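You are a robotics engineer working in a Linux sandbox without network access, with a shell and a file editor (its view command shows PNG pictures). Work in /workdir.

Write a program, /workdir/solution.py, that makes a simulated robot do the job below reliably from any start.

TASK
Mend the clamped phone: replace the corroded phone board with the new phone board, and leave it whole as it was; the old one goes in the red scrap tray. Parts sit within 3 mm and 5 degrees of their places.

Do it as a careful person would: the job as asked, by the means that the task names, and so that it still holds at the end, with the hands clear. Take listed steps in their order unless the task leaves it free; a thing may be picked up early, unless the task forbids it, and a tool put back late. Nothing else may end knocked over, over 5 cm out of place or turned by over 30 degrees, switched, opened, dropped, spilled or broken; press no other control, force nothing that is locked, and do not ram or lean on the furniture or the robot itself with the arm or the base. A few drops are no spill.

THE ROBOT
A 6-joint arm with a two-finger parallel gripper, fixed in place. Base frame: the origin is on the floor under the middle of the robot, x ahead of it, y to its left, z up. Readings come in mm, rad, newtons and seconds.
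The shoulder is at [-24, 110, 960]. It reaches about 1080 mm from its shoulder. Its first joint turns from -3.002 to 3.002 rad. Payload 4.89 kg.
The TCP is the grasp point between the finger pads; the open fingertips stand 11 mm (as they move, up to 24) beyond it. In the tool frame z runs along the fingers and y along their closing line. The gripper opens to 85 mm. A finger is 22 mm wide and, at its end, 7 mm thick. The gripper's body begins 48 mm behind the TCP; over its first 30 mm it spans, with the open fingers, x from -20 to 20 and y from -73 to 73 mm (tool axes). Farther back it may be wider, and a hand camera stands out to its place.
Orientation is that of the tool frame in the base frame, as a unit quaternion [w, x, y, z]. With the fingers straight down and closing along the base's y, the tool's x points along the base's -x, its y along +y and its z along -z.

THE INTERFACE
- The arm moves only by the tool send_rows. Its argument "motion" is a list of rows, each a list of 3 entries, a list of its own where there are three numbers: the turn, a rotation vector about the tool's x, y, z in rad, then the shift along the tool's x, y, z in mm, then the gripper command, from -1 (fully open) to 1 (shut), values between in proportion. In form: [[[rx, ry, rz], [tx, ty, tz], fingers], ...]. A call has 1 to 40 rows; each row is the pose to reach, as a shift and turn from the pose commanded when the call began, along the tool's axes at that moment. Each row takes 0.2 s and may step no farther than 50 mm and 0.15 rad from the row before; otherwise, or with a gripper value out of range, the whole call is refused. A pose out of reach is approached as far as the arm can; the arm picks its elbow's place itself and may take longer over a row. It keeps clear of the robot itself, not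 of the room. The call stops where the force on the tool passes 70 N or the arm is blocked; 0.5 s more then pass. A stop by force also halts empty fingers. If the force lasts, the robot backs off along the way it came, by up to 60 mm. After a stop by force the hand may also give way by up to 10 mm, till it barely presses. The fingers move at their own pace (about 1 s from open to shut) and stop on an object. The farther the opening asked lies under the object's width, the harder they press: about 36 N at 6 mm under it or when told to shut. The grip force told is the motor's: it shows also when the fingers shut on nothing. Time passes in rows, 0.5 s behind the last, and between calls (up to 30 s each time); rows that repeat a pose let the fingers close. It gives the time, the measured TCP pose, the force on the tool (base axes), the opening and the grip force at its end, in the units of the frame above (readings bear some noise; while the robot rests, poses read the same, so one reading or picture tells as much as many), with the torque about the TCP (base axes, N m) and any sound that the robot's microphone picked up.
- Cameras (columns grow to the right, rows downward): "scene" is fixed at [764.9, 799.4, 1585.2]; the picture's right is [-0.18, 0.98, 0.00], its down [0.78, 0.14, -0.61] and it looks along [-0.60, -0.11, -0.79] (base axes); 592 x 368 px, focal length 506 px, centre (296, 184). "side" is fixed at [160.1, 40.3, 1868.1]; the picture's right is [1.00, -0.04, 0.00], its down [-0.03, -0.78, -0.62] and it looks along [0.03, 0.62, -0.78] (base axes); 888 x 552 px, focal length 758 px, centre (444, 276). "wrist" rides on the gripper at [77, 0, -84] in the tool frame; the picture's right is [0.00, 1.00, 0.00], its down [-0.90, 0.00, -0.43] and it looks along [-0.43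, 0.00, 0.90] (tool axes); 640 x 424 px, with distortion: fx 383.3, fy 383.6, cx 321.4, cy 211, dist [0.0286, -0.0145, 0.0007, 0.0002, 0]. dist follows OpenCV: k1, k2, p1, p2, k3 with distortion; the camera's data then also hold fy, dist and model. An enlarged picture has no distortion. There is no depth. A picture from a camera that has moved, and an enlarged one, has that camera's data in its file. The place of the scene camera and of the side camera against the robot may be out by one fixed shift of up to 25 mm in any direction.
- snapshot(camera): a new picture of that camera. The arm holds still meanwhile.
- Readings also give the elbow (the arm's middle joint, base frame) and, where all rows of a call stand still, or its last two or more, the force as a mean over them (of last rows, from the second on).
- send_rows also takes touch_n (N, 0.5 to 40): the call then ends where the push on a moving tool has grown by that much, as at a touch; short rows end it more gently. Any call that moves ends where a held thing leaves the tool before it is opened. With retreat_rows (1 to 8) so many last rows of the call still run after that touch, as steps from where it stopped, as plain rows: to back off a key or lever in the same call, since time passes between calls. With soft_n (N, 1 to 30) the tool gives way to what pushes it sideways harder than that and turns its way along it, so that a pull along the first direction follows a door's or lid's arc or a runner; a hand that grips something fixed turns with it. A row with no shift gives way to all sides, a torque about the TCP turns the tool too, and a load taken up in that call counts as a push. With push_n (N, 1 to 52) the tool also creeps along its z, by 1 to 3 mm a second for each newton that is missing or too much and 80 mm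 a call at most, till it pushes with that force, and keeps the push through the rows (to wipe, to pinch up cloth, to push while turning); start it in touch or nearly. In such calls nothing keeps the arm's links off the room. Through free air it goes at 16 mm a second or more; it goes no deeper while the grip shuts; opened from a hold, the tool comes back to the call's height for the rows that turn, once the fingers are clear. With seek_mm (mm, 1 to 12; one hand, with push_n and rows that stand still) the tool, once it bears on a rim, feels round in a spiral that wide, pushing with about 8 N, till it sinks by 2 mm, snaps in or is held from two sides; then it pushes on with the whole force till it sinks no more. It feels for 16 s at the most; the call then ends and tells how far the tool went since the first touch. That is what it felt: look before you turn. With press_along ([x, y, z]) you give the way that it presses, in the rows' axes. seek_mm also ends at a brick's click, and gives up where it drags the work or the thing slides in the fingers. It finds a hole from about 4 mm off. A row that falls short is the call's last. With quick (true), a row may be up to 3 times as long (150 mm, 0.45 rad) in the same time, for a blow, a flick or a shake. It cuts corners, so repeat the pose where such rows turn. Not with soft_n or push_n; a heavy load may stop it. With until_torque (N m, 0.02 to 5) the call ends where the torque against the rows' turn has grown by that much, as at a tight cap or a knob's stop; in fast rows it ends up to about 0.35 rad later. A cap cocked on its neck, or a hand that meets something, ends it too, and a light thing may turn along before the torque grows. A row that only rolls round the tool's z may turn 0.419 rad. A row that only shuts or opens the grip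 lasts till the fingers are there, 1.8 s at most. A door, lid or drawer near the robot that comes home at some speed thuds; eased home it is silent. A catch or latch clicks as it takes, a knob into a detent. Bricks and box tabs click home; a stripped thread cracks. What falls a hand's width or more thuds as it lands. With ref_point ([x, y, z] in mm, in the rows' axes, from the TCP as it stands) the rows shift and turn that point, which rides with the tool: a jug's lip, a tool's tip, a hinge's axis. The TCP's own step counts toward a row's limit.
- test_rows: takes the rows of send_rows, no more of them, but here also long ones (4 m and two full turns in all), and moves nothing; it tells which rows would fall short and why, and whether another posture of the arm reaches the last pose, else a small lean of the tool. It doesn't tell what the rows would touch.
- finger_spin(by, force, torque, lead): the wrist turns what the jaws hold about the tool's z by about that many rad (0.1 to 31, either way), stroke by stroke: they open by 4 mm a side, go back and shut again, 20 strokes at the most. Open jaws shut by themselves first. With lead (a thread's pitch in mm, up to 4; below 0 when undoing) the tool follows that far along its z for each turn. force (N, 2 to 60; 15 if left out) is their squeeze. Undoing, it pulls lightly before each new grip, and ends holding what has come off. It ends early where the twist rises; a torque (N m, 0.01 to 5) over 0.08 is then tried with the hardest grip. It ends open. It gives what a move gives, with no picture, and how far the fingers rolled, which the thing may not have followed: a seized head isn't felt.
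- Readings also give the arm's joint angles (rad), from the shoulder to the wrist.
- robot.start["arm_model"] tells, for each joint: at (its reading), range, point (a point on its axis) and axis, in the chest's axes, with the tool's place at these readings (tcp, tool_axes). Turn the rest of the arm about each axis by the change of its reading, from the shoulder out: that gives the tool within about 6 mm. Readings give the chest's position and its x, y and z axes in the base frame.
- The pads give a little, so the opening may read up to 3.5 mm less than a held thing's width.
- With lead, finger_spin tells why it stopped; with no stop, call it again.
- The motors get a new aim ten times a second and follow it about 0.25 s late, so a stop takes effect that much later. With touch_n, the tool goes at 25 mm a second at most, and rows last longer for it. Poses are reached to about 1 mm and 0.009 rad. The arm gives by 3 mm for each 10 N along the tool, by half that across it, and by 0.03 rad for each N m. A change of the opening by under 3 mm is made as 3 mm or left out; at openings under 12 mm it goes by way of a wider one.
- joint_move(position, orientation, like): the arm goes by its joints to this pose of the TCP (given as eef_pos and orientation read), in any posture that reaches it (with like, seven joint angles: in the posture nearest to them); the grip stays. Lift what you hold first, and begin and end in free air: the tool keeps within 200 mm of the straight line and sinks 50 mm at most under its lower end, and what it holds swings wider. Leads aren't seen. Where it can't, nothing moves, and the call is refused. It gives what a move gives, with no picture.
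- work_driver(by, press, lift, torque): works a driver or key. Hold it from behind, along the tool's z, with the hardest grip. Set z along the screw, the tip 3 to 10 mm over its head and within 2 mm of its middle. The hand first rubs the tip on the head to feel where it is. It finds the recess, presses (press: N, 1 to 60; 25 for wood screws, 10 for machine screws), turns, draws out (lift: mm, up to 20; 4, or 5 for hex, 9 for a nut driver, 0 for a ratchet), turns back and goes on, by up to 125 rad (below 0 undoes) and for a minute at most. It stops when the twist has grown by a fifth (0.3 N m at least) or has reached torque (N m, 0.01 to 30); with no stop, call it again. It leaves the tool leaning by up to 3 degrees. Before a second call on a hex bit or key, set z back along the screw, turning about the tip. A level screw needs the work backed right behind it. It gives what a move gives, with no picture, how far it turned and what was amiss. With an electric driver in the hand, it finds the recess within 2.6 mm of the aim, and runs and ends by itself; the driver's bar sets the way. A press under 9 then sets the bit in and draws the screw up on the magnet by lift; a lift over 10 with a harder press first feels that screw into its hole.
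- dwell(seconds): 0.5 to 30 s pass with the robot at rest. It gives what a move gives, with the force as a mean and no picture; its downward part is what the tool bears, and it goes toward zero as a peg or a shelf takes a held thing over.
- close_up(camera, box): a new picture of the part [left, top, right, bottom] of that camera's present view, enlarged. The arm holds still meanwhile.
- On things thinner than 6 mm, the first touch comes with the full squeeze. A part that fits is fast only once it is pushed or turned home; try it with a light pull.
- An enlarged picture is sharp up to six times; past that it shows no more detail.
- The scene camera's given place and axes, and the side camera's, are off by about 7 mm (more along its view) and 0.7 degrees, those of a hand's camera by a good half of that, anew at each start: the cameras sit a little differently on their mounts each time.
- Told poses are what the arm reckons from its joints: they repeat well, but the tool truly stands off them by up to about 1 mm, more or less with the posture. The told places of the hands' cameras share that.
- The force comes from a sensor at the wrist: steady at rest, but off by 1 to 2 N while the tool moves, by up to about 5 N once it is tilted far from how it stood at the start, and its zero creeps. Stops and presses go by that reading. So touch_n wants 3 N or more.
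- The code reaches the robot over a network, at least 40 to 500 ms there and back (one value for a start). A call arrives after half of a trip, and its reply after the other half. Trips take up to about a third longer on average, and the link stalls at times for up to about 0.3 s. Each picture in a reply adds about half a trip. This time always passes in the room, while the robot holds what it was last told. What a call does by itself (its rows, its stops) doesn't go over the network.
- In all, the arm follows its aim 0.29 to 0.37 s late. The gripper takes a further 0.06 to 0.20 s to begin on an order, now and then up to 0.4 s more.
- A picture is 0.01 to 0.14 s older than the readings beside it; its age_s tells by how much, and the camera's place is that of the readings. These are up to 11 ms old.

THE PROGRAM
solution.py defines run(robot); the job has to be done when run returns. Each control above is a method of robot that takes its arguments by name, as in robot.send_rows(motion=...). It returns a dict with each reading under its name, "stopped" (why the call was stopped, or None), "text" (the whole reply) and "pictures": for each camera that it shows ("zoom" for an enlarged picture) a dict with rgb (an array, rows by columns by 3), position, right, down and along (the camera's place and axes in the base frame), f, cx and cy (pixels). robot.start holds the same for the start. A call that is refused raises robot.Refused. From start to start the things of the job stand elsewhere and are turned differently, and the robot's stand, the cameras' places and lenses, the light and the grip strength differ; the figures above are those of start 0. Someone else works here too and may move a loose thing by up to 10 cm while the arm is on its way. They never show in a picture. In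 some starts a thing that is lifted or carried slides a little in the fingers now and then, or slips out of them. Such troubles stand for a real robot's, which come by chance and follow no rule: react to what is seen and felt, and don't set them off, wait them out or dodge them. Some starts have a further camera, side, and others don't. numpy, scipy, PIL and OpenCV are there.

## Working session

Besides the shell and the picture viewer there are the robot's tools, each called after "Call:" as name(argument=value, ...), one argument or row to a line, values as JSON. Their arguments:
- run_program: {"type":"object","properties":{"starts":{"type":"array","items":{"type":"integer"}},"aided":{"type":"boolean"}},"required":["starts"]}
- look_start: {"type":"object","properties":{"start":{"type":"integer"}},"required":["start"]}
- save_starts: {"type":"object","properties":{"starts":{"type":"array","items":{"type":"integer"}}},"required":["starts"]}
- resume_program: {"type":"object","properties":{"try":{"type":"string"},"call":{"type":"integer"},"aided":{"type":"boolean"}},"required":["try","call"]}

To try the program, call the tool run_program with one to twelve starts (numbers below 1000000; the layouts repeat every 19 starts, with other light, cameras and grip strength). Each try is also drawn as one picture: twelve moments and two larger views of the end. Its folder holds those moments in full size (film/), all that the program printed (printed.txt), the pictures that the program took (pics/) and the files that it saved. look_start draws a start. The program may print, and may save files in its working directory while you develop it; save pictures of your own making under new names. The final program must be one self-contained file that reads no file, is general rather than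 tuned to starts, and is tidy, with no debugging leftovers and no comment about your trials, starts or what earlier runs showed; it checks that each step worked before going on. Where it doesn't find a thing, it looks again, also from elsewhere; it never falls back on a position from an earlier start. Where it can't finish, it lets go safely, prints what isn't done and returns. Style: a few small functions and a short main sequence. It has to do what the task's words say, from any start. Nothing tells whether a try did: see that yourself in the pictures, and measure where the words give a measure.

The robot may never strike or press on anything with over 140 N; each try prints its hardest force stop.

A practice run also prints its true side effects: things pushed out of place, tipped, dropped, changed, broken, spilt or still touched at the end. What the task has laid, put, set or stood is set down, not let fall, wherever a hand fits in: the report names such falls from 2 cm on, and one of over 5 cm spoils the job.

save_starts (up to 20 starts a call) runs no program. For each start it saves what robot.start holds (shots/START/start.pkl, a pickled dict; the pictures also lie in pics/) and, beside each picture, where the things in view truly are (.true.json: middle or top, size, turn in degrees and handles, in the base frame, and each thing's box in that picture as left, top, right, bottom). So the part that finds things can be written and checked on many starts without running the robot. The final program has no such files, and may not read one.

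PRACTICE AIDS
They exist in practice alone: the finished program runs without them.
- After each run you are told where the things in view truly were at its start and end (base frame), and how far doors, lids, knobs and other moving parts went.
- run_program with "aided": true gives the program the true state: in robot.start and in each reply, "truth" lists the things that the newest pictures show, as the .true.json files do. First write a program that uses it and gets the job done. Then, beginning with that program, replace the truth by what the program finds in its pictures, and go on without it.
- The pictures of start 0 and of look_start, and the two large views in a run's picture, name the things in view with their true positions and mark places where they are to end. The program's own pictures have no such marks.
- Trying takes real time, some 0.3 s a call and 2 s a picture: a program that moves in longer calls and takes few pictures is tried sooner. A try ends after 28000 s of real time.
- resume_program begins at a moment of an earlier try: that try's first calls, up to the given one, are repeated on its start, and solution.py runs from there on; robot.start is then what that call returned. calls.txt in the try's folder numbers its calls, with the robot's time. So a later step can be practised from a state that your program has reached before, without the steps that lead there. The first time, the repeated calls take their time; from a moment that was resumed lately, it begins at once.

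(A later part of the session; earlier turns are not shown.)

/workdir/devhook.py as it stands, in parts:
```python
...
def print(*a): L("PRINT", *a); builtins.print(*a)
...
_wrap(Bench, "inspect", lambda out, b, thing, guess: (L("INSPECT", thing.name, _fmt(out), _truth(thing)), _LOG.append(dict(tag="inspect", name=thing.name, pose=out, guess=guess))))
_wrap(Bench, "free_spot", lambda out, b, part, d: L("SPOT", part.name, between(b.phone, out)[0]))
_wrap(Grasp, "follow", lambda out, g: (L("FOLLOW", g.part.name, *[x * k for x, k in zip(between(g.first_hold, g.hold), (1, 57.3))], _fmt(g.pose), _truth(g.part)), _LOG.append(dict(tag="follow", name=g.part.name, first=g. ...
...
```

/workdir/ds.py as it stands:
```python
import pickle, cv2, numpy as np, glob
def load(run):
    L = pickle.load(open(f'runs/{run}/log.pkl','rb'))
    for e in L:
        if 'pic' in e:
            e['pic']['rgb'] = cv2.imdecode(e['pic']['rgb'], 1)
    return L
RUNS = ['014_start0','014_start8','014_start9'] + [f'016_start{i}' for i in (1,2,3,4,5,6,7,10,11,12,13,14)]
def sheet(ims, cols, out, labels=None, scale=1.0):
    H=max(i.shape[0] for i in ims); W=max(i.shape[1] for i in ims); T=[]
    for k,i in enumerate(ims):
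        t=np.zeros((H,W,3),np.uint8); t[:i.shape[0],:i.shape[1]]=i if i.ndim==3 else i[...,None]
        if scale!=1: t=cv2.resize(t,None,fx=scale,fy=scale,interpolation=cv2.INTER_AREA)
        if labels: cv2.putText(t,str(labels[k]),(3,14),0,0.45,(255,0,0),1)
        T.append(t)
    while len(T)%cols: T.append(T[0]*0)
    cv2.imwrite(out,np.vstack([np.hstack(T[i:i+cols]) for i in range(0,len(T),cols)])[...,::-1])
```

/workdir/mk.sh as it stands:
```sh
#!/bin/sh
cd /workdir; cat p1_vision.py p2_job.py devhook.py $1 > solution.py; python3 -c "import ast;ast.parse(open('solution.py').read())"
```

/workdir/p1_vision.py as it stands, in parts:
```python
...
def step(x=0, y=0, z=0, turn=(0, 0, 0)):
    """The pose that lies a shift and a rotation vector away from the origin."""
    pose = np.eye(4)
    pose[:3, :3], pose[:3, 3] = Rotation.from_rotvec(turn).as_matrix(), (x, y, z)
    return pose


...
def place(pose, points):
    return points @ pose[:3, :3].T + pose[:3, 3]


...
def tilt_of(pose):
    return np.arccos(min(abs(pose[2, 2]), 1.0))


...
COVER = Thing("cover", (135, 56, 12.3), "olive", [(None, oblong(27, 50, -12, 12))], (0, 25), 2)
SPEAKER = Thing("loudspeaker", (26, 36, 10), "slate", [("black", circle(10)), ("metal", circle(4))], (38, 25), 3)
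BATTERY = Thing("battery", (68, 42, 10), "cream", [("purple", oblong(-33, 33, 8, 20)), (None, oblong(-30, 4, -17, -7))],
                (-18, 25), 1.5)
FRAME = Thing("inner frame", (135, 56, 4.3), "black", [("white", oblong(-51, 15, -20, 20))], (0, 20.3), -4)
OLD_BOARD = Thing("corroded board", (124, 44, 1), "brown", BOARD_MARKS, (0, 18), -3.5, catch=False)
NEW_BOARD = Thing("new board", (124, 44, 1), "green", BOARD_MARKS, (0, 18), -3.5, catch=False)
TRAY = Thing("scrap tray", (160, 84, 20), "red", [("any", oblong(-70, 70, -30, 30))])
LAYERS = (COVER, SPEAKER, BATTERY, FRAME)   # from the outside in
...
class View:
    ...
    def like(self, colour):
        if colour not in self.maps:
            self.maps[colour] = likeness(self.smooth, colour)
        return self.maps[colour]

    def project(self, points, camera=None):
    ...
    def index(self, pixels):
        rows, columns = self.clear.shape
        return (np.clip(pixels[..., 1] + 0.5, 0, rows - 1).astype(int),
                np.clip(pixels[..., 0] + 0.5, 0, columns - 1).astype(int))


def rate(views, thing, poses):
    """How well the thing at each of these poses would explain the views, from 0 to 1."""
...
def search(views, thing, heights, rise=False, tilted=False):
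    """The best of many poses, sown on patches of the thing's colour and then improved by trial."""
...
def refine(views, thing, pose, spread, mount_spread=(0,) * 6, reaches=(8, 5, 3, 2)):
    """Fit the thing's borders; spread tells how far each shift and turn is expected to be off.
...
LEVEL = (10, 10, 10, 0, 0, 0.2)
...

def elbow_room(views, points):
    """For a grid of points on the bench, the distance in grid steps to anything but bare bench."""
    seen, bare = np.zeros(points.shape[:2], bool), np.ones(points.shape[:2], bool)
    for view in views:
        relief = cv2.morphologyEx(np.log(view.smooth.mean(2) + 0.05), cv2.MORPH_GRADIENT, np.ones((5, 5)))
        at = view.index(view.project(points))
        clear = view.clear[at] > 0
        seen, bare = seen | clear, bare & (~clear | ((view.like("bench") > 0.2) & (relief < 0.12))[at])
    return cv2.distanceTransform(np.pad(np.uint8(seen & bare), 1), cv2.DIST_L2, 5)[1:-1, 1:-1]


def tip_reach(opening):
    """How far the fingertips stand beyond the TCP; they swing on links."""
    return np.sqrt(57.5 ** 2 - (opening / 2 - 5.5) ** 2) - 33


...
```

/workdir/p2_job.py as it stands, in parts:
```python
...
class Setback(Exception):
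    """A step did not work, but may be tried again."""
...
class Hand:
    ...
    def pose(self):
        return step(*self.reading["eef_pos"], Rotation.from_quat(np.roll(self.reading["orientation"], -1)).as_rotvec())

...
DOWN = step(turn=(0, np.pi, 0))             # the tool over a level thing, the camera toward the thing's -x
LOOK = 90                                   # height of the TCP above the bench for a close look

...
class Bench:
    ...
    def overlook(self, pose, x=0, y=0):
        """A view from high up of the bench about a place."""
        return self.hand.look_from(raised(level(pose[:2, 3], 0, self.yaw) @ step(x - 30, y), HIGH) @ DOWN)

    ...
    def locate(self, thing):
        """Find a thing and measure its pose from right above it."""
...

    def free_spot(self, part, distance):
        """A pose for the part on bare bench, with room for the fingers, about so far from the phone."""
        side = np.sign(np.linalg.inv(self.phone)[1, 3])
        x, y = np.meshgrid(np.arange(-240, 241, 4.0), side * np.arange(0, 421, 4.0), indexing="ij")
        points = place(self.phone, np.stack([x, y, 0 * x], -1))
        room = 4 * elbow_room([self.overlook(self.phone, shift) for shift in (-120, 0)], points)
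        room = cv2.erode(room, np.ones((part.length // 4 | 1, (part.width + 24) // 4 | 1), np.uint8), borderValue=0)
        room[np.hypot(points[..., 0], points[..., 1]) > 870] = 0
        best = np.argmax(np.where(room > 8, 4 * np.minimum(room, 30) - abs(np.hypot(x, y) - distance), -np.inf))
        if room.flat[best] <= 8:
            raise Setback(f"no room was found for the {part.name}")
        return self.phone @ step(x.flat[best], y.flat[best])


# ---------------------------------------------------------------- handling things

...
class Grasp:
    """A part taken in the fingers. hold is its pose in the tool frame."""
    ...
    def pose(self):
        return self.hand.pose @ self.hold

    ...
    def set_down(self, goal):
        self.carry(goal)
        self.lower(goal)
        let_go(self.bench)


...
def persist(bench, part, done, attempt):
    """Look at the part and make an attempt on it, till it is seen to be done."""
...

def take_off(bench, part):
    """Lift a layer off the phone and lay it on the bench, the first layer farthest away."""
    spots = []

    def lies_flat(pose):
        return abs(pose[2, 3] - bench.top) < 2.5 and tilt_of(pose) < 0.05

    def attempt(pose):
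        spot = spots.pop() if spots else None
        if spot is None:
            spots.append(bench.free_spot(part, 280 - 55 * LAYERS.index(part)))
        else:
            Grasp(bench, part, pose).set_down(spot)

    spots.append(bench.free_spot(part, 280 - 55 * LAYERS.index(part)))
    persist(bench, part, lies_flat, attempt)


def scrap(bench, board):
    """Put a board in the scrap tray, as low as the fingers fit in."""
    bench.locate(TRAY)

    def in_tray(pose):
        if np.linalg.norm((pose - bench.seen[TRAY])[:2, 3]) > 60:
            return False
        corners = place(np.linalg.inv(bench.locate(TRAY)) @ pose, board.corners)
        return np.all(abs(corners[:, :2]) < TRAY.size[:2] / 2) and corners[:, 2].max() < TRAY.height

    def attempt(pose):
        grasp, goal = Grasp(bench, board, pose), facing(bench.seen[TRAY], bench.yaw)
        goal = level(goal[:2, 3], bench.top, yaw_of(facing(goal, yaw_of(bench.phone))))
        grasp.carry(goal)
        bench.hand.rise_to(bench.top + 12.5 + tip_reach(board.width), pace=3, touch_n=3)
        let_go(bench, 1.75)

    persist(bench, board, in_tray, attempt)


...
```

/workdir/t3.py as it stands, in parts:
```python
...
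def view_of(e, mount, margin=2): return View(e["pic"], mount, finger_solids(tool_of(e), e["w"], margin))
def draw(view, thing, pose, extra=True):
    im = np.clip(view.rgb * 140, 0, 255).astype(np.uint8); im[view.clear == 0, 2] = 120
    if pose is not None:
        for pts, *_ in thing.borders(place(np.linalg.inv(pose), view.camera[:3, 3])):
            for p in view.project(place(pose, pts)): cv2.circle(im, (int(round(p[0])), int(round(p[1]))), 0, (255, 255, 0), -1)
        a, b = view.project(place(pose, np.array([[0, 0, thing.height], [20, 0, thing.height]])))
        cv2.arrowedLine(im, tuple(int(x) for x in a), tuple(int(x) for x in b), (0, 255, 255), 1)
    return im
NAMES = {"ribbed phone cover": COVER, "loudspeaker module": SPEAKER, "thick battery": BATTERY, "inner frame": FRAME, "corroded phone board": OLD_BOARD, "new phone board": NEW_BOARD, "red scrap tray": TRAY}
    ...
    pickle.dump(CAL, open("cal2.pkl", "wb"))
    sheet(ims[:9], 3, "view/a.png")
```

```bash
cd /workdir; cat > t8.py <<'E'
from t3 import *
def rv(e, mount): return view_of(e, mount)
ims=[]
for r in sys.argv[1:]:
    L=load(r); ph=[e for e in L if e['tag']=='phone'][0]; phone=ph['cover']@step(z=-25)
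    E=[e for e in L if 'free_spot' in e['tag']]
    for k in (0, 6):
        views=[rv(e,ph['mount']) for e in E[k:k+2]]
        x, y = np.meshgrid(np.arange(-400, 301, 2.0), np.arange(-460, 200, 2.0), indexing="ij")
        pts=place(phone,np.stack([x,y,0*x],-1)); room=elbow_room(views,pts)
        im=np.zeros(x.shape+(3,))
        for v in views:
            at=v.index(v.project(pts)); c=v.clear[at]>0; im[c]=v.rgb[at][c]*140
        im[room==0,0]+=70; im[abs(np.hypot(pts[...,0],pts[...,1])-870)<2]=(0,0,255); im[(abs(x%100)<1)&(abs(y%100)<3)]=(255,255,0)
        ims.append(np.clip(im,0,255).astype(np.uint8))
sheet(ims,4,'view/a.png')
E
python3 t8.py 021_start3 021_start4 021_start5 021_start6 021_start1 021_start7
```

```text
(no output)
```

View /workdir/view/a.png

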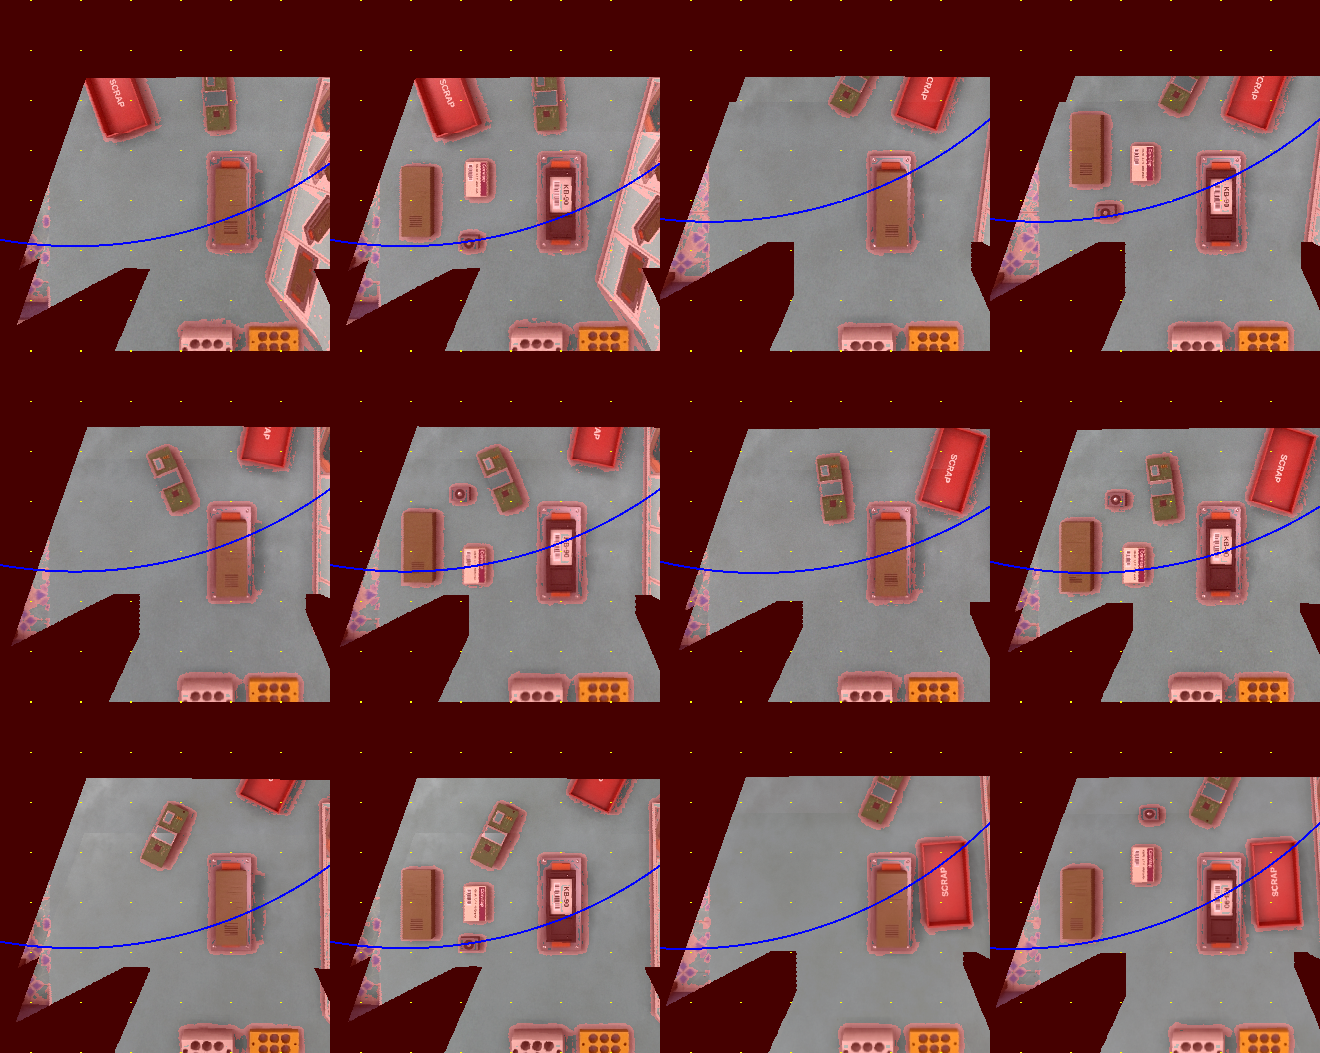

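```bash
cd /workdir; python3 - <<'E'
s=open('p1_vision.py').read()
a=s.index('def elbow_room'); b=s.index('def tip_reach')
s=s[:a]+'''def bare_bench(views, points):
    """Which of these points of the bench top the views show to be bare."""
    seen, bare = np.zeros(points.shape[:-1], bool), np.ones(points.shape[:-1], bool)
    for view in views:
        relief = cv2.morphologyEx(np.log(view.smooth.mean(2) + 0.05), cv2.MORPH_GRADIENT, np.ones((5, 5)))
        at = view.index(view.project(points))
        clear = view.clear[at] > 0
        seen, bare = seen | clear, bare & (~clear | ((view.like("bench") > 0.2) & (relief < 0.12))[at])
    return seen & bare


'''+s[b:]
open('p1_vision.py','w').write(s)
s=open('p2_job.py').read()
a=s.index('    def free_spot'); b=s.index('# ---------------------------------------------------------------- handling')
s=s[:a]+'''    def free_spot(self, part):
        """A pose on bare bench on the robot's side of the phone that leaves room for the deeper layers."""
        side = np.sign(np.linalg.inv(self.phone)[1, 3])
        x, y = np.meshgrid(np.arange(-320, 321, 4.0), side * np.arange(0, 441, 4.0), indexing="ij")
        points = place(self.phone, np.stack([x, y, 0 * x], -1))
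        middle = self.phone @ step(y=side * 200)
        bare = bare_bench([self.overlook(middle, shift) for shift in (-180, 0)], points)
        far = np.hypot(x, y) + 1e4 * (np.hypot(points[..., 0], points[..., 1]) > REACH)
        for layer in sorted(LAYERS[LAYERS.index(part):][::-1], key=lambda layer: -layer.length):
            room = 4 * cv2.distanceTransform(np.pad(np.uint8(bare), 1), cv2.DIST_L2, 5)[1:-1, 1:-1]
            room = cv2.erode(room, np.ones((layer.length // 4 | 1, (layer.width + 24) // 4 | 1)))
            best = np.argmax(np.where(room > 8, 5 * np.minimum(room, 28) - far, -np.inf))
            if layer is part and room.flat[best] > 8 and far.flat[best] < 1e4:
                return self.phone @ step(x.flat[best], y.flat[best])
            bare &= (abs(x - x.flat[best]) > layer.length / 2 + 8) | (abs(y - y.flat[best]) > layer.width / 2 + 8)
        raise Setback(f"no room was found for the {part.name}")


'''+s[b:]
s=s.replace('''LOOK = 90  ''','''REACH = 880                                 # how far from the robot a part may be laid
LOOK = 90  ''')
a=s.index('def take_off'); b=s.index('def scrap')
s=s[:a]+'''def take_off(bench, part):
    """Lift a layer off the phone and lay it on the bench."""

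    def lies_flat(pose):
        return abs(pose[2, 3] - bench.top) < 3 and tilt_of(pose) < 0.05

    def attempt(pose):
        spot = bench.free_spot(part)
        Grasp(bench, part, bench.locate(part)).set_down(spot)

    persist(bench, part, lies_flat, attempt)


'''+s[b:]
open('p2_job.py','w').write(s)
E
sed -i 's/lambda out, b, part, d: L("SPOT"/lambda out, b, part: L("SPOT"/' devhook.py; ./mk.sh; grep -v "^  " runs/021_start8/log.txt | cut -c1-190 | head -16;  grep -h "INSPECT battery\|INSPECT loud" runs/021_start*/log.txt | cut -c1-150
```

```text
PHONE [362.54 665.93 775.05] ypr[45.03  0.    0.  ]  | true [364.  666.  774.5] y45.0 tilt0 mount [-0.21  3.05  7.2 ] ypr[ 0.18 -0.29  0.02]
INSPECT new board [378.2  473.59 761.3 ] ypr[7.86 0.   0.  ]  | true [379. 473. 761.] y8.0 tilt0
SPOT cover [   8. -280.    0.]
INSPECT cover [362.52 666.02 775.17] ypr[45.02  0.    0.  ]  | true [364.  666.  774.5] y45.0 tilt0
FOLLOW cover [0.17 1.06 0.46] [-0.    0.5   0.21] [361.66 667.07 795.24] ypr[44.98  0.67  0.19]  | true [363.  667.  794.5] y45.0 tilt0
FOLLOW cover [ 0.6   1.14 -2.74] [-0.01  0.76 -0.12] [566.93 474.47 792.65] ypr[44.7  -0.01  0.04]  | true [568.  474.  792.5] y45.0 tilt1
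LOWER cover 3 [ 0.57 -0.58  0.8 ] [-0.02  0.14  0.13]
INSPECT cover [566.51 472.73 750.64] ypr[45.19  0.    0.  ]  | true [568.  472.  749.5] y45.0 tilt0
SPOT loudspeaker [ 100. -188.    0.]
INSPECT loudspeaker [389.86 693.1  774.42] ypr[45.13  0.    0.  ]  | true [391. 692. 775.] y45.0 tilt0
FOLLOW loudspeaker [0.28 1.12 0.38] [-0.01  0.15 -0.04] [389.74 694.15 795.19] ypr[45.14  0.19 -0.11]  | true [390. 693. 795.] y45.0 tilt0
FOLLOW loudspeaker [0.38 1.17 0.37] [-0.    0.   -0.04] [566.08 603.68 795.39] ypr[45.13 -0.15  0.06]  | true [567. 603. 796.] y45.0 tilt1
LOWER loudspeaker 3 [-0.7  -0.08 -0.16] [-0.11  0.05 -0.3 ]
INSPECT loudspeaker [565.8  603.09 749.45] ypr[44.81  0.    0.  ]  | true [567. 602. 750.] y45.0 tilt0
SPOT battery [  12. -168.    0.]
INSPECT battery [350.52 653.81 774.08] ypr[44.97  0.    0.  ]  | true [351. 653. 775.] y45.0 tilt0
INSPECT loudspeaker [356.39 798.07 774.29] ypr[45.14  0.    0.  ]  | true [356. 798. 775.] y45.0 tilt0
INSPECT loudspeaker [513.19 700.4  749.3 ] ypr[44.85  0.    0.  ]  | true [513. 701. 750.] y45.0 tilt0
INSPECT battery [316.95 758.71 773.84] ypr[45.12  0.    0.  ]  | true [316. 759. 775.] y45.0 tilt0
INSPECT battery [447.95 652.7  748.84] ypr[45.2  0.   0. ]  | true [447. 653. 750.] y45.0 tilt0
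INSPECT battery [448.1  652.65 748.83] ypr[45.18  0.    0.  ]  | true [447. 653. 750.] y45.0 tilt0
INSPECT battery [316.84 758.61 774.17] ypr[45.47  0.    0.  ]  | true [316. 759. 775.] y45.0 tilt0
INSPECT loudspeaker [513.2  700.45 749.29] ypr[44.89  0.    0.  ]  | true [513. 701. 750.] y45.0 tilt0
INSPECT loudspeaker [356.71 798.33 773.46] ypr[45.2  0.   0. ]  | true [356. 798. 775.] y45.0 tilt0
INSPECT loudspeaker [461.27 763.56 774.6 ] ypr[45.18  0.    0.  ]  | true [462. 763. 775.] y45.0 tilt0
INSPECT loudspeaker [340.81 547.85 749.34] ypr[44.57  0.    0.  ]  | true [341. 547. 750.] y45.0 tilt0
INSPECT battery [421.87 724.18 774.4 ] ypr[45.03  0.    0.  ]  | true [422. 723. 775.] y45.0 tilt0
INSPECT battery [519.13 590.4  749.48] ypr[44.94  0.    0.  ]  | true [519. 590. 750.] y45.0 tilt0
INSPECT battery [519.12 590.24 749.43] ypr[44.93  0.    0.  ]  | true [519. 590. 750.] y45.0 tilt0
INSPECT battery [421.74 724.19 774.45] ypr[44.93  0.    0.  ]  | true [422. 723. 775.] y45.0 tilt0
INSPECT loudspeaker [340.84 547.81 749.25] ypr[44.63  0.    0.  ]  | true [341. 547. 750.] y45.0 tilt0
INSPECT loudspeaker [461.44 763.82 774.16] ypr[45.34  0.    0.  ]  | true [462. 763. 775.] y45.0 tilt0
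INSPECT loudspeaker [354.87 798.86 774.85] ypr[45.13  0.    0.  ]  | true [356. 798. 775.] y45.0 tilt0
INSPECT loudspeaker [511.99 702.77 749.85] ypr[45.59  0.    0.  ]  | true [513. 702. 750.] y45.0 tilt0
INSPECT battery [315.77 759.36 774.63] ypr[45.19  0.    0.  ]  | true [316. 759. 775.] y45.0 tilt0
INSPECT battery [413.08 625.33 749.52] ypr[45.24  0.    0.  ]  | true [414. 625. 750.] y45.0 tilt0
INSPECT loudspeaker [355.98 868.59 774.35] ypr[44.91  0.    0.  ]  | true [356. 869. 775.] y45.0 tilt0
INSPECT loudspeaker [501.65 697.28 749.65] ypr[45.5  0.   0. ]  | true [501. 698. 750.] y45.0 tilt0
INSPECT battery [316.43 828.85 774.27] ypr[44.98  0.    0.  ]  | true [316. 829. 775.] y45.0 tilt0
INSPECT battery [382.55 680.41 749.5 ] ypr[44.91  0.    0.  ]  | true [382. 681. 750.] y45.0 tilt0
INSPECT loudspeaker [391.85 834.67 774.06] ypr[45.17  0.    0.  ]  | true [391. 834. 775.] y45.0 tilt0
INSPECT loudspeaker [422.34 586.97 749.53] ypr[45.31  0.    0.  ]  | true [421. 586. 750.] y45.0 tilt0
INSPECT battery [352.36 794.98 774.29] ypr[45.08  0.    0.  ]  | true [351. 794. 775.] y45.0 tilt0
INSPECT battery [501.21 706.68 748.74] ypr[45.23  0.    0.  ]  | true [500. 706. 750.] y45.0 tilt0
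INSPECT loudspeaker [427.22 797.43 774.76] ypr[44.76  0.    0.  ]  | true [426. 798. 775.] y45.0 tilt0
INSPECT loudspeaker [470.48 552.25 750.01] ypr[44.8  0.   0. ]  | true [470. 553. 750.] y45.0 tilt0
INSPECT battery [387.83 757.89 774.76] ypr[44.84  0.    0.  ]  | true [387. 759. 775.] y45.0 tilt0
INSPECT battery [535.85 668.55 749.5 ] ypr[44.77  0.    0.  ]  | true [535. 670. 750.] y45.0 tilt0
INSPECT loudspeaker [284.77 869.23 774.47] ypr[44.95  0.    0.  ]  | true [285. 869. 775.] y45.0 tilt0
INSPECT loudspeaker [231.22 618.9  749.74] ypr[45.12  0.    0.  ]  | true [232. 619. 750.] y45.0 tilt0
INSPECT battery [245.29 829.5  774.44] ypr[44.93  0.    0.  ]  | true [245. 829. 775.] y45.0 tilt0
INSPECT battery [310.94 680.55 749.  ] ypr[44.92  0.    0.  ]  | true [311. 680. 750.] y45.0 tilt0
INSPECT battery [311.04 680.54 749.23] ypr[44.89  0.    0.  ]  | true [311. 680. 750.] y45.0 tilt0
INSPECT battery [245.41 829.8  774.31] ypr[45.17  0.    0.  ]  | true [245. 829. 775.] y45.0 tilt0
INSPECT loudspeaker [231.85 619.23 748.47] ypr[44.89  0.    0.  ]  | true [232. 619. 750.] y45.0 tilt0
INSPECT loudspeaker [284.83 869.35 774.29] ypr[45.15  0.    0.  ]  | true [285. 869. 775.] y45.0 tilt0
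INSPECT loudspeaker [389.86 693.1  774.42] ypr[45.13  0.    0.  ]  | true [391. 692. 775.] y45.0 tilt0
INSPECT loudspeaker [565.8  603.09 749.45] ypr[44.81  0.    0.  ]  | true [567. 602. 750.] y45.0 tilt0
INSPECT battery [350.52 653.81 774.08] ypr[44.97  0.    0.  ]  | true [351. 653. 775.] y45.0 tilt0
INSPECT battery [489.7  555.51 749.34] ypr[45.02  0.    0.  ]  | true [491. 555. 750.] y45.0 tilt0
INSPECT battery [489.78 555.51 749.49] ypr[44.97  0.    0.  ]  | true [491. 555. 750.] y45.0 tilt0
INSPECT battery [350.37 653.48 774.6 ] ypr[45.15  0.    0.  ]  | true [351. 653. 775.] y45.0 tilt0
INSPECT loudspeaker [565.94 603.26 749.11] ypr[44.76  0.    0.  ]  | true [567. 602. 750.] y45.0 tilt0
INSPECT loudspeaker [389.91 693.25 774.28] ypr[45.04  0.    0.  ]  | true [391. 692. 775.] y45.0 tilt0
```

Call:
run_program(
  starts=[3,4,5,6,9,10,11,12],
  aided=true,
)

```text
start 3: the program ran to its end; ended at 608 s after 306 calls; force stops 0; side effects: none; picture: runs/022_start3/film.png
truly, at the start (base frame, mm): new phone board middle [204.0, 607.0, 763.0], turned 49.0 degrees; inner frame middle [329.0, 771.0, 774.0], turned 45.0 degrees; ribbed phone cover middle [329.0, 771.0, 781.0], turned 45.0 degrees; red scrap tray top [336.0, 461.0, 754.0], turned 65.0 degrees; phone leaflet middle [160.0, 915.0, 883.0], turned 30.0 degrees
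truly, at the end (base frame, mm): new phone board middle [328.0, 772.0, 770.0], turned 45.0 degrees; inner frame middle [329.0, 771.0, 774.0], turned 45.0 degrees; ribbed phone cover middle [329.0, 771.0, 781.0], turned 45.0 degrees; corroded phone board middle [337.0, 461.0, 756.0], turned 65.0 degrees; red scrap tray top [336.0, 461.0, 754.0], turned 65.0 degrees; phone leaflet middle [160.0, 915.0, 883.0], turned 30.0 degrees; board rest middle [204.0, 607.0, 755.0], turned 49.0 degrees; red scrap tray middle [336.0, 461.0, 760.0], turned 65.0 degrees; tall cell comb middle [555.0, 934.0, 762.0], turned 135.0 degrees; flat cell comb middle [463.0, 1026.0, 754.0], turned 135.0 degrees
The phone is mended, and the corroded board is in the scrap tray.

start 4: the program ran to its end; ended at 597 s after 309 calls; force stops 0; side effects: none; picture: runs/022_start4/film.png
truly, at the start (base frame, mm): new phone board middle [210.0, 625.0, 763.0], turned 17.0 degrees; inner frame middle [329.0, 842.0, 774.0], turned 45.0 degrees; ribbed phone cover middle [329.0, 842.0, 781.0], turned 45.0 degrees; red scrap tray top [113.0, 732.0, 754.0], turned 25.0 degrees
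truly, at the end (base frame, mm): new phone board middle [329.0, 843.0, 770.0], turned 45.0 degrees; inner frame middle [329.0, 842.0, 774.0], turned 45.0 degrees; ribbed phone cover middle [329.0, 842.0, 781.0], turned 45.0 degrees; corroded phone board middle [114.0, 732.0, 756.0], turned 25.0 degrees; red scrap tray top [113.0, 732.0, 754.0], turned 25.0 degrees; board rest middle [210.0, 625.0, 755.0], turned 17.0 degrees; red scrap tray middle [113.0, 732.0, 760.0], turned 25.0 degrees; phone leaflet middle [69.0, 992.0, 883.0], turned 38.0 degrees
The phone is mended, and the corroded board is in the scrap tray.

start 5: the program ran to its end; ended at 577 s after 305 calls; force stops 0; side effects: none; picture: runs/022_start5/film.png
truly, at the start (base frame, mm): new phone board middle [344.0, 621.0, 763.0], turned 68.0 degrees; inner frame middle [364.0, 807.0, 774.0], turned 45.0 degrees; ribbed phone cover middle [364.0, 807.0, 781.0], turned 45.0 degrees; red scrap tray top [131.0, 681.0, 754.0], turned 33.0 degrees; red scrap tray middle [131.0, 681.0, 760.0], turned 33.0 degrees
truly, at the end (base frame, mm): new phone board middle [364.0, 807.0, 770.0], turned 45.0 degrees; inner frame middle [364.0, 807.0, 774.0], turned 45.0 degrees; ribbed phone cover middle [364.0, 807.0, 781.0], turned 46.0 degrees; corroded phone board middle [132.0, 682.0, 756.0], turned 34.0 degrees; red scrap tray top [131.0, 681.0, 754.0], turned 33.0 degrees; board rest middle [344.0, 621.0, 755.0], turned 68.0 degrees; red scrap tray middle [131.0, 681.0, 760.0], turned 33.0 degrees; phone leaflet middle [139.0, 957.0, 883.0], turned 45.0 degrees
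The phone is mended, and the corroded board is in the scrap tray.

start 6: the program ran to its end; ended at 590 s after 317 calls; force stops 0; side effects: none; picture: runs/022_start6/film.png
truly, at the start (base frame, mm): new phone board middle [389.0, 601.0, 763.0], turned 52.0 degrees; inner frame middle [400.0, 771.0, 774.0], turned 45.0 degrees; ribbed phone cover middle [400.0, 771.0, 781.0], turned 45.0 degrees; red scrap tray top [198.0, 738.0, 754.0], turned 28.0 degrees
truly, at the end (base frame, mm): new phone board middle [399.0, 772.0, 770.0], turned 45.0 degrees; inner frame middle [400.0, 771.0, 774.0], turned 45.0 degrees; ribbed phone cover middle [400.0, 771.0, 781.0], turned 45.0 degrees; corroded phone board middle [198.0, 738.0, 756.0], turned 28.0 degrees; red scrap tray top [198.0, 738.0, 754.0], turned 28.0 degrees; board rest middle [389.0, 601.0, 755.0], turned 52.0 degrees; red scrap tray middle [198.0, 738.0, 760.0], turned 28.0 degrees; phone leaflet middle [67.0, 868.0, 883.0], turned 45.0 degrees
Trying again: the fingers met something beside the inner frame.
The phone is mended, and the corroded board is in the scrap tray.

start 9: the program ran to its end; ended at 355 s after 175 calls; force stops 0; side effects: none; picture: runs/022_start9/film.png
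truly, at the start (base frame, mm): new phone board middle [437.0, 537.0, 763.0], turned 52.0 degrees; inner frame middle [435.0, 736.0, 774.0], turned 45.0 degrees; ribbed phone cover middle [435.0, 736.0, 781.0], turned 45.0 degrees; red scrap tray top [231.0, 694.0, 754.0], turned 65.0 degrees; red scrap tray middle [231.0, 694.0, 760.0], turned 65.0 degrees; phone leaflet middle [105.0, 844.0, 883.0], turned 41.0 degrees; board rest middle [437.0, 537.0, 755.0], turned 52.0 degrees
truly, at the end (base frame, mm): new phone board middle [437.0, 537.0, 763.0], turned 52.0 degrees; inner frame middle [435.0, 736.0, 774.0], turned 45.0 degrees; thick battery middle [422.0, 723.0, 780.0], turned 45.0 degrees; loudspeaker module middle [308.0, 534.0, 755.0], turned 45.0 degrees; ribbed phone cover middle [599.0, 589.0, 756.0], turned 45.0 degrees; red scrap tray top [231.0, 694.0, 754.0], turned 65.0 degrees
Stopped: the loudspeaker was not found. Not done: take off the loudspeaker, take off the battery, take off the inner frame, scrap the corroded board, put in the new board, put in the inner frame, put in the battery, put in the loudspeaker, put in the cover.

start 10: the program ran to its end; ended at 613 s after 315 calls; force stops 0; side effects: none; picture: runs/022_start10/film.png
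truly, at the start (base frame, mm): new phone board middle [248.0, 644.0, 763.0], turned 28.0 degrees; inner frame middle [293.0, 807.0, 774.0], turned 45.0 degrees; ribbed phone cover middle [293.0, 807.0, 781.0], turned 45.0 degrees; red scrap tray top [56.0, 705.0, 754.0], turned 52.0 degrees; red scrap tray middle [56.0, 705.0, 760.0], turned 52.0 degrees
truly, at the end (base frame, mm): new phone board middle [294.0, 807.0, 770.0], turned 45.0 degrees; inner frame middle [293.0, 807.0, 774.0], turned 45.0 degrees; ribbed phone cover middle [293.0, 807.0, 781.0], turned 45.0 degrees; corroded phone board middle [56.0, 704.0, 756.0], turned 52.0 degrees; red scrap tray top [56.0, 705.0, 754.0], turned 52.0 degrees; board rest middle [248.0, 644.0, 755.0], turned 28.0 degrees; red scrap tray middle [56.0, 705.0, 760.0], turned 52.0 degrees; phone leaflet middle [4.0, 904.0, 883.0], turned 48.0 degrees; tall cell comb middle [520.0, 969.0, 762.0], turned 135.0 degrees
The phone is mended, and the corroded board is in the scrap tray.

start 11: the program ran to its end; ended at 573 s after 306 calls; force stops 0; side effects: none; picture: runs/022_start11/film.png
truly, at the start (base frame, mm): new phone board middle [220.0, 504.0, 763.0], turned 23.0 degrees; inner frame middle [329.0, 701.0, 774.0], turned 45.0 degrees; ribbed phone cover middle [329.0, 701.0, 781.0], turned 45.0 degrees; red scrap tray top [131.0, 606.0, 754.0], turned 33.0 degrees; red scrap tray middle [131.0, 606.0, 760.0], turned 33.0 degrees; phone leaflet middle [123.0, 909.0, 883.0], turned 37.0 degrees
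truly, at the end (base frame, mm): new phone board middle [329.0, 701.0, 770.0], turned 45.0 degrees; inner frame middle [329.0, 701.0, 774.0], turned 45.0 degrees; ribbed phone cover middle [329.0, 701.0, 781.0], turned 45.0 degrees; corroded phone board middle [133.0, 604.0, 756.0], turned 33.0 degrees; red scrap tray top [131.0, 606.0, 754.0], turned 33.0 degrees; phone leaflet middle [123.0, 909.0, 883.0], turned 37.0 degrees; red scrap tray middle [131.0, 606.0, 760.0], turned 33.0 degrees; board rest middle [220.0, 504.0, 755.0], turned 23.0 degrees; tall cell comb middle [555.0, 863.0, 762.0], turned 135.0 degrees; flat cell comb middle [463.0, 955.0, 754.0], turned 135.0 degrees
The phone is mended, and the corroded board is in the scrap tray.

start 12: the program ran to its end; ended at 613 s after 318 calls; force stops 0; side effects: none; picture: runs/022_start12/film.png
truly, at the start (base frame, mm): new phone board middle [276.0, 534.0, 763.0], turned 31.0 degrees; inner frame middle [293.0, 665.0, 774.0], turned 45.0 degrees; ribbed phone cover middle [293.0, 665.0, 781.0], turned 45.0 degrees; red scrap tray top [99.0, 555.0, 754.0], turned 51.0 degrees; red scrap tray middle [99.0, 555.0, 760.0], turned 51.0 degrees; phone leaflet middle [39.0, 810.0, 883.0], turned 51.0 degrees
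truly, at the end (base frame, mm): new phone board middle [293.0, 666.0, 770.0], turned 45.0 degrees; inner frame middle [293.0, 665.0, 774.0], turned 45.0 degrees; ribbed phone cover middle [293.0, 665.0, 781.0], turned 45.0 degrees; corroded phone board middle [99.0, 555.0, 756.0], turned 51.0 degrees; red scrap tray top [99.0, 555.0, 754.0], turned 51.0 degrees; board rest middle [276.0, 534.0, 755.0], turned 31.0 degrees; phone leaflet middle [39.0, 810.0, 883.0], turned 51.0 degrees; red scrap tray middle [99.0, 555.0, 760.0], turned 51.0 degrees; tall cell comb middle [520.0, 828.0, 762.0], turned 135.0 degrees; flat cell comb middle [428.0, 920.0, 754.0], turned 135.0 degrees
Trying again: the battery slipped from the fingers.
The phone is mended, and the corroded board is in the scrap tray.
```

```bash
cd /workdir; grep -v "^  " runs/022_start9/log.txt | cut -c1-170 | tail -9; grep -B8 -A6 "PRINT Trying" runs/022_start6/log.txt | cut -c1-200;  grep -B4 -A22 "PRINT Trying" runs/022_start12/log.txt | cut -c1-200
cat > t9.py <<'E'
from t3 import *
TH = {t.name: t for t in (COVER, SPEAKER, BATTERY, FRAME, OLD_BOARD, NEW_BOARD, TRAY)}
TN = {v: k for k, v in NAMES.items()}
H = {COVER: 6.5, SPEAKER: 5, BATTERY: 5, FRAME: 4.2, OLD_BOARD: 2, NEW_BOARD: 2, TRAY: 10}
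def inspections(r):
    L = load(r); ph = [e for e in L if e['tag'] == 'phone'][0]
    for i, e in enumerate(L):
        if e['tag'] == 'inspect':
            th = TH[e['name']]; E = L[i-2:i]
            t = [t for x in E for t in x['truth'] if t['name'] == TN[th] and 'centre' in t]
            yield th, [view_of(x, ph['mount']) for x in E], e, (t[-1] if t else None), ph['cover'] @ step(z=-25)
if __name__ == "__main__":
    ims = []
    for th, views, e, t, phone in inspections(sys.argv[1]):
        if e['pose'] is None:
            P = search(views, th, [phone[2, 3]], rise=True); P2 = refine(views, th, P, LEVEL)[0]
            print(th.name, t and t['centre'], P[:3, 3], P2[:3, 3], rate(views, th, np.array([P, P2])), [[rate([v], th, P2[None])] for v in views])
            ims += [draw(v, th, P2) for v in views]
    sheet(ims[:4], 2, 'view/a.png')
E
python3 t9.py 022_start9
```

```text
INSPECT loudspeaker None  | true [308. 534. 750.] y45.0 tilt0
INSPECT loudspeaker None  | true [308. 534. 750.] y45.0 tilt0
INSPECT loudspeaker None  | true [308. 534. 750.] y45.0 tilt0
INSPECT loudspeaker None  | true [308. 534. 750.] y45.0 tilt0
INSPECT loudspeaker None  | true [308. 534. 750.] y45.0 tilt0
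INSPECT loudspeaker None  | true [308. 534. 750.] y45.0 tilt0
INSPECT loudspeaker None  | true [308. 534. 750.] y45.0 tilt0
INSPECT loudspeaker None  | true [308. 534. 750.] y45.0 tilt0
PRINT Stopped: the loudspeaker was not found. Not done: take off the loudspeaker, take off the battery, take off the inner frame, scrap the corroded board, put in the new
INSPECT new board [399.91 770.98 768.89] ypr[44.88  0.    0.  ]  | true [399. 772. 768.] y45.0 tilt0
  212 t=391.9 inspect/look_from/travel                 p=[469.3 682.3 840.5] F=[0.4, -0.5, 0.5] w=84.8   
  214 t=393.6 inspect/look_from/travel                 p=[508.3 720.9 840.2] F=[-0.1, -0.9, 0.5] w=84.8   
    rate inner frame 2 [0.54 0.54]
INSPECT inner frame [504.62 717.26 750.71] ypr[44.83  0.    0.  ]  | true [504.  718.  749.8] y45.0 tilt0
  216 t=397.9 put_in/attempt                           p=[504.5 717.  796.8] F=[0.5, -0.4, 1.2] w=68.0   
  217 t=400.4 put_in/attempt                           p=[504.5 717.2 775.4] F=[0.8, 0.0, 1.8] w=68.0 {'touch_n': 4} stopped in row 10: the force on the tool changed by as much  
  218 t=401.7 put_in/attempt                           p=[504.5 717.1 777.5] F=[0.2, -0.5, 0.2] w=68.0   
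PRINT Trying again: the fingers met something beside the inner frame.
  219 t=403.0 recover/let_go/rise_to                   p=[504.2 717.1 840.3] F=[0.4, -0.5, -0.3] w=68.0   
  220 t=404.5 inspect/look_from/travel                 p=[469.7 682.2 841. ] F=[0.9, 0.1, 0.2] w=84.8   
  222 t=406.2 inspect/look_from/travel                 p=[508.2 721.2 840.6] F=[-0.1, -0.7, 0.4] w=84.8   
    rate inner frame 2 [0.55 0.55]
INSPECT inner frame [555.59 751.64 750.73] ypr[44.77  0.    0.  ]  | true [555.  753.  749.8] y45.0 tilt0
  224 t=410.0 inspect/look_from/travel                 p=[520.3 716.7 840.4] F=[0.4, 0.1, 0.0] w=84.8   
  242 t=459.6 put_in/attempt                           p=[470.7 542.8 770.8] F=[-0.3, 0.0, -0.2] w=54.4   
  243 t=461.9 attempt/fingers                          p=[470.7 543.  771.9] F=[-0.7, -1.1, 2.3] w=41.9   
  244 t=463.8 put_in/attempt                           p=[470.5 542.9 785.1] F=[0.0, -0.4, -1.0] w=41.9   
  245 t=464.5 attempt/rise_to                          p=[470.4 542.8 789.7] F=[-0.4, -0.1, -0.9] w=11.2  stopped in row 1: the held thing left the tool; the commande 
PRINT Trying again: the battery slipped from the fingers.
  246 t=466.2 put_in/recover/rise_to                   p=[470.3 542.7 783.4] F=[0.0, -0.8, 0.2] w=0.0 {'touch_n': 3} stopped in row 5: the force on the tool changed by as much a 
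  247 t=467.3 recover/let_go/fingers                   p=[470.3 542.7 783.8] F=[-0.1, -1.2, 0.7] w=8.0   
  248 t=468.5 recover/let_go/rise_to                   p=[470.2 542.7 840.4] F=[-0.4, -0.8, -0.9] w=8.0   
  249 t=470.0 inspect/look_from/travel                 p=[435.3 507.5 839.6] F=[0.2, 0.5, -0.5] w=85.1   
  251 t=471.9 inspect/look_from/travel                 p=[474.2 546.  839.4] F=[-0.4, -0.5, -0.8] w=85.1   
    rate battery 2 [0.4 0.4]
INSPECT battery [471.04 541.35 748.97] ypr[44.86  0.    0.  ]  | true [472. 542. 750.] y45.0 tilt0
  253 t=477.0 put_in/attempt                           p=[471.  541.4 802. ] F=[-0.5, -0.5, -0.5] w=54.4   
  254 t=480.4 put_in/attempt                           p=[470.9 541.8 769.7] F=[-0.1, -0.3, -0.2] w=54.4 {'touch_n': 4} stopped in row 14: the force on the tool changed by as much  
  255 t=481.8 put_in/attempt                           p=[470.8 541.8 770.8] F=[-0.3, -0.7, -0.4] w=54.4   
  256 t=483.9 attempt/fingers                          p=[471.2 541.7 772. ] F=[-0.3, -0.9, 1.8] w=41.9   
  257 t=485.8 put_in/attempt                           p=[471.  541.4 785. ] F=[0.0, 0.0, -2.0] w=41.9   
  258 t=487.4 attempt/rise_to                          p=[470.7 541.6 818.3] F=[-0.6, -0.1, -1.9] w=41.9   
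FOLLOW battery [ 0.47 -0.25  0.12] [0.06 0.38 0.07] [470.94 541.52 795.39] ypr[44.84  0.23  0.12]  | true [471. 542. 796.] y45.0 tilt0
  260 t=489.0 attempt/insert/carry                     p=[470.6 541.7 817.9] F=[-0.2, -0.1, -1.7] w=41.9   
  261 t=498.9 attempt/insert/carry                     p=[279.3 651.5 817.7] F=[0.0, -0.8, -1.7] w=41.9 {'touch_n': 6}  
FOLLOW battery [ 0.18 -0.03  0.96] [-0.02  0.64  0.07] [279.18 651.36 795.62] ypr[44.84  0.49  0.05]  | true [280. 652. 796.] y45.0 tilt0
  263 t=501.1 attempt/insert                           p=[279.7 651.8 810.8] F=[0.0, -0.5, -1.1] w=41.9 {'touch_n': 4}  
  264 t=504.4 insert/lower                             p=[280.  651.7 798. ] F=[-0.7, -0.1, -0.5] w=41.9 {'touch_n': 3} stopped in row 13: the force on the tool changed by as much  
LOWER battery 3 [ 0.11 -0.25  1.18] [-0.13  0.07 -0.16]
  265 t=505.9 attempt/insert/press                     p=[280.1 651.9 796.7] F=[-4.1, -8.1, 27.7] w=41.9 {'push_n': 30}  ['heard: snap']
  266 t=507.2 attempt/insert/press                     p=[280.1 651.9 796.7] F=[-1.0, -1.4, 2.3] w=41.9 {'push_n': 2}  
loudspeaker [308.0, 534.0, 755.0] [307.97 532.21 750.35] [309.41 533.75 748.77] [0.18 0.14] [[array([0.13])], [array([0.14])]]
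loudspeaker [308.0, 534.0, 755.0] [308.59 532.19 749.31] [309.71 534.01 748.34] [0.18 0.13] [[array([0.12])], [array([0.13])]]
loudspeaker [308.0, 534.0, 755.0] [305.34 529.24 757.05] [309.33 533.56 749.38] [0.21 0.15] [[array([0.17])], [array([0.12])]]
loudspeaker [308.0, 534.0, 755.0] [307.82 530.82 752.22] [309.58 533.75 748.94] [0.17 0.12] [[array([0.12])], [array([0.11])]]
loudspeaker [308.0, 534.0, 755.0] [308.65 531.48 750.28] [309.71 533.9  748.64] [0.19 0.14] [[array([0.15])], [array([0.12])]]
loudspeaker [308.0, 534.0, 755.0] [307.82 531.93 750.86] [309.66 533.94 748.56] [0.21 0.15] [[array([0.15])], [array([0.15])]]
loudspeaker [308.0, 534.0, 755.0] [308.31 532.04 750.33] [309.37 533.48 749.25] [0.19 0.13] [[array([0.12])], [array([0.14])]]
loudspeaker [308.0, 534.0, 755.0] [303.99 521.1  755.55] [306.41 529.44 753.04] [0.15 0.07] [[array([0.])], [array([0.07])]]
loudspeaker [308.0, 534.0, 755.0] [ 13.85 103.16 766.12] [ 13.85 103.16 766.12] [0.12 0.12] [[array([0.11])], [array([0.])]]
```

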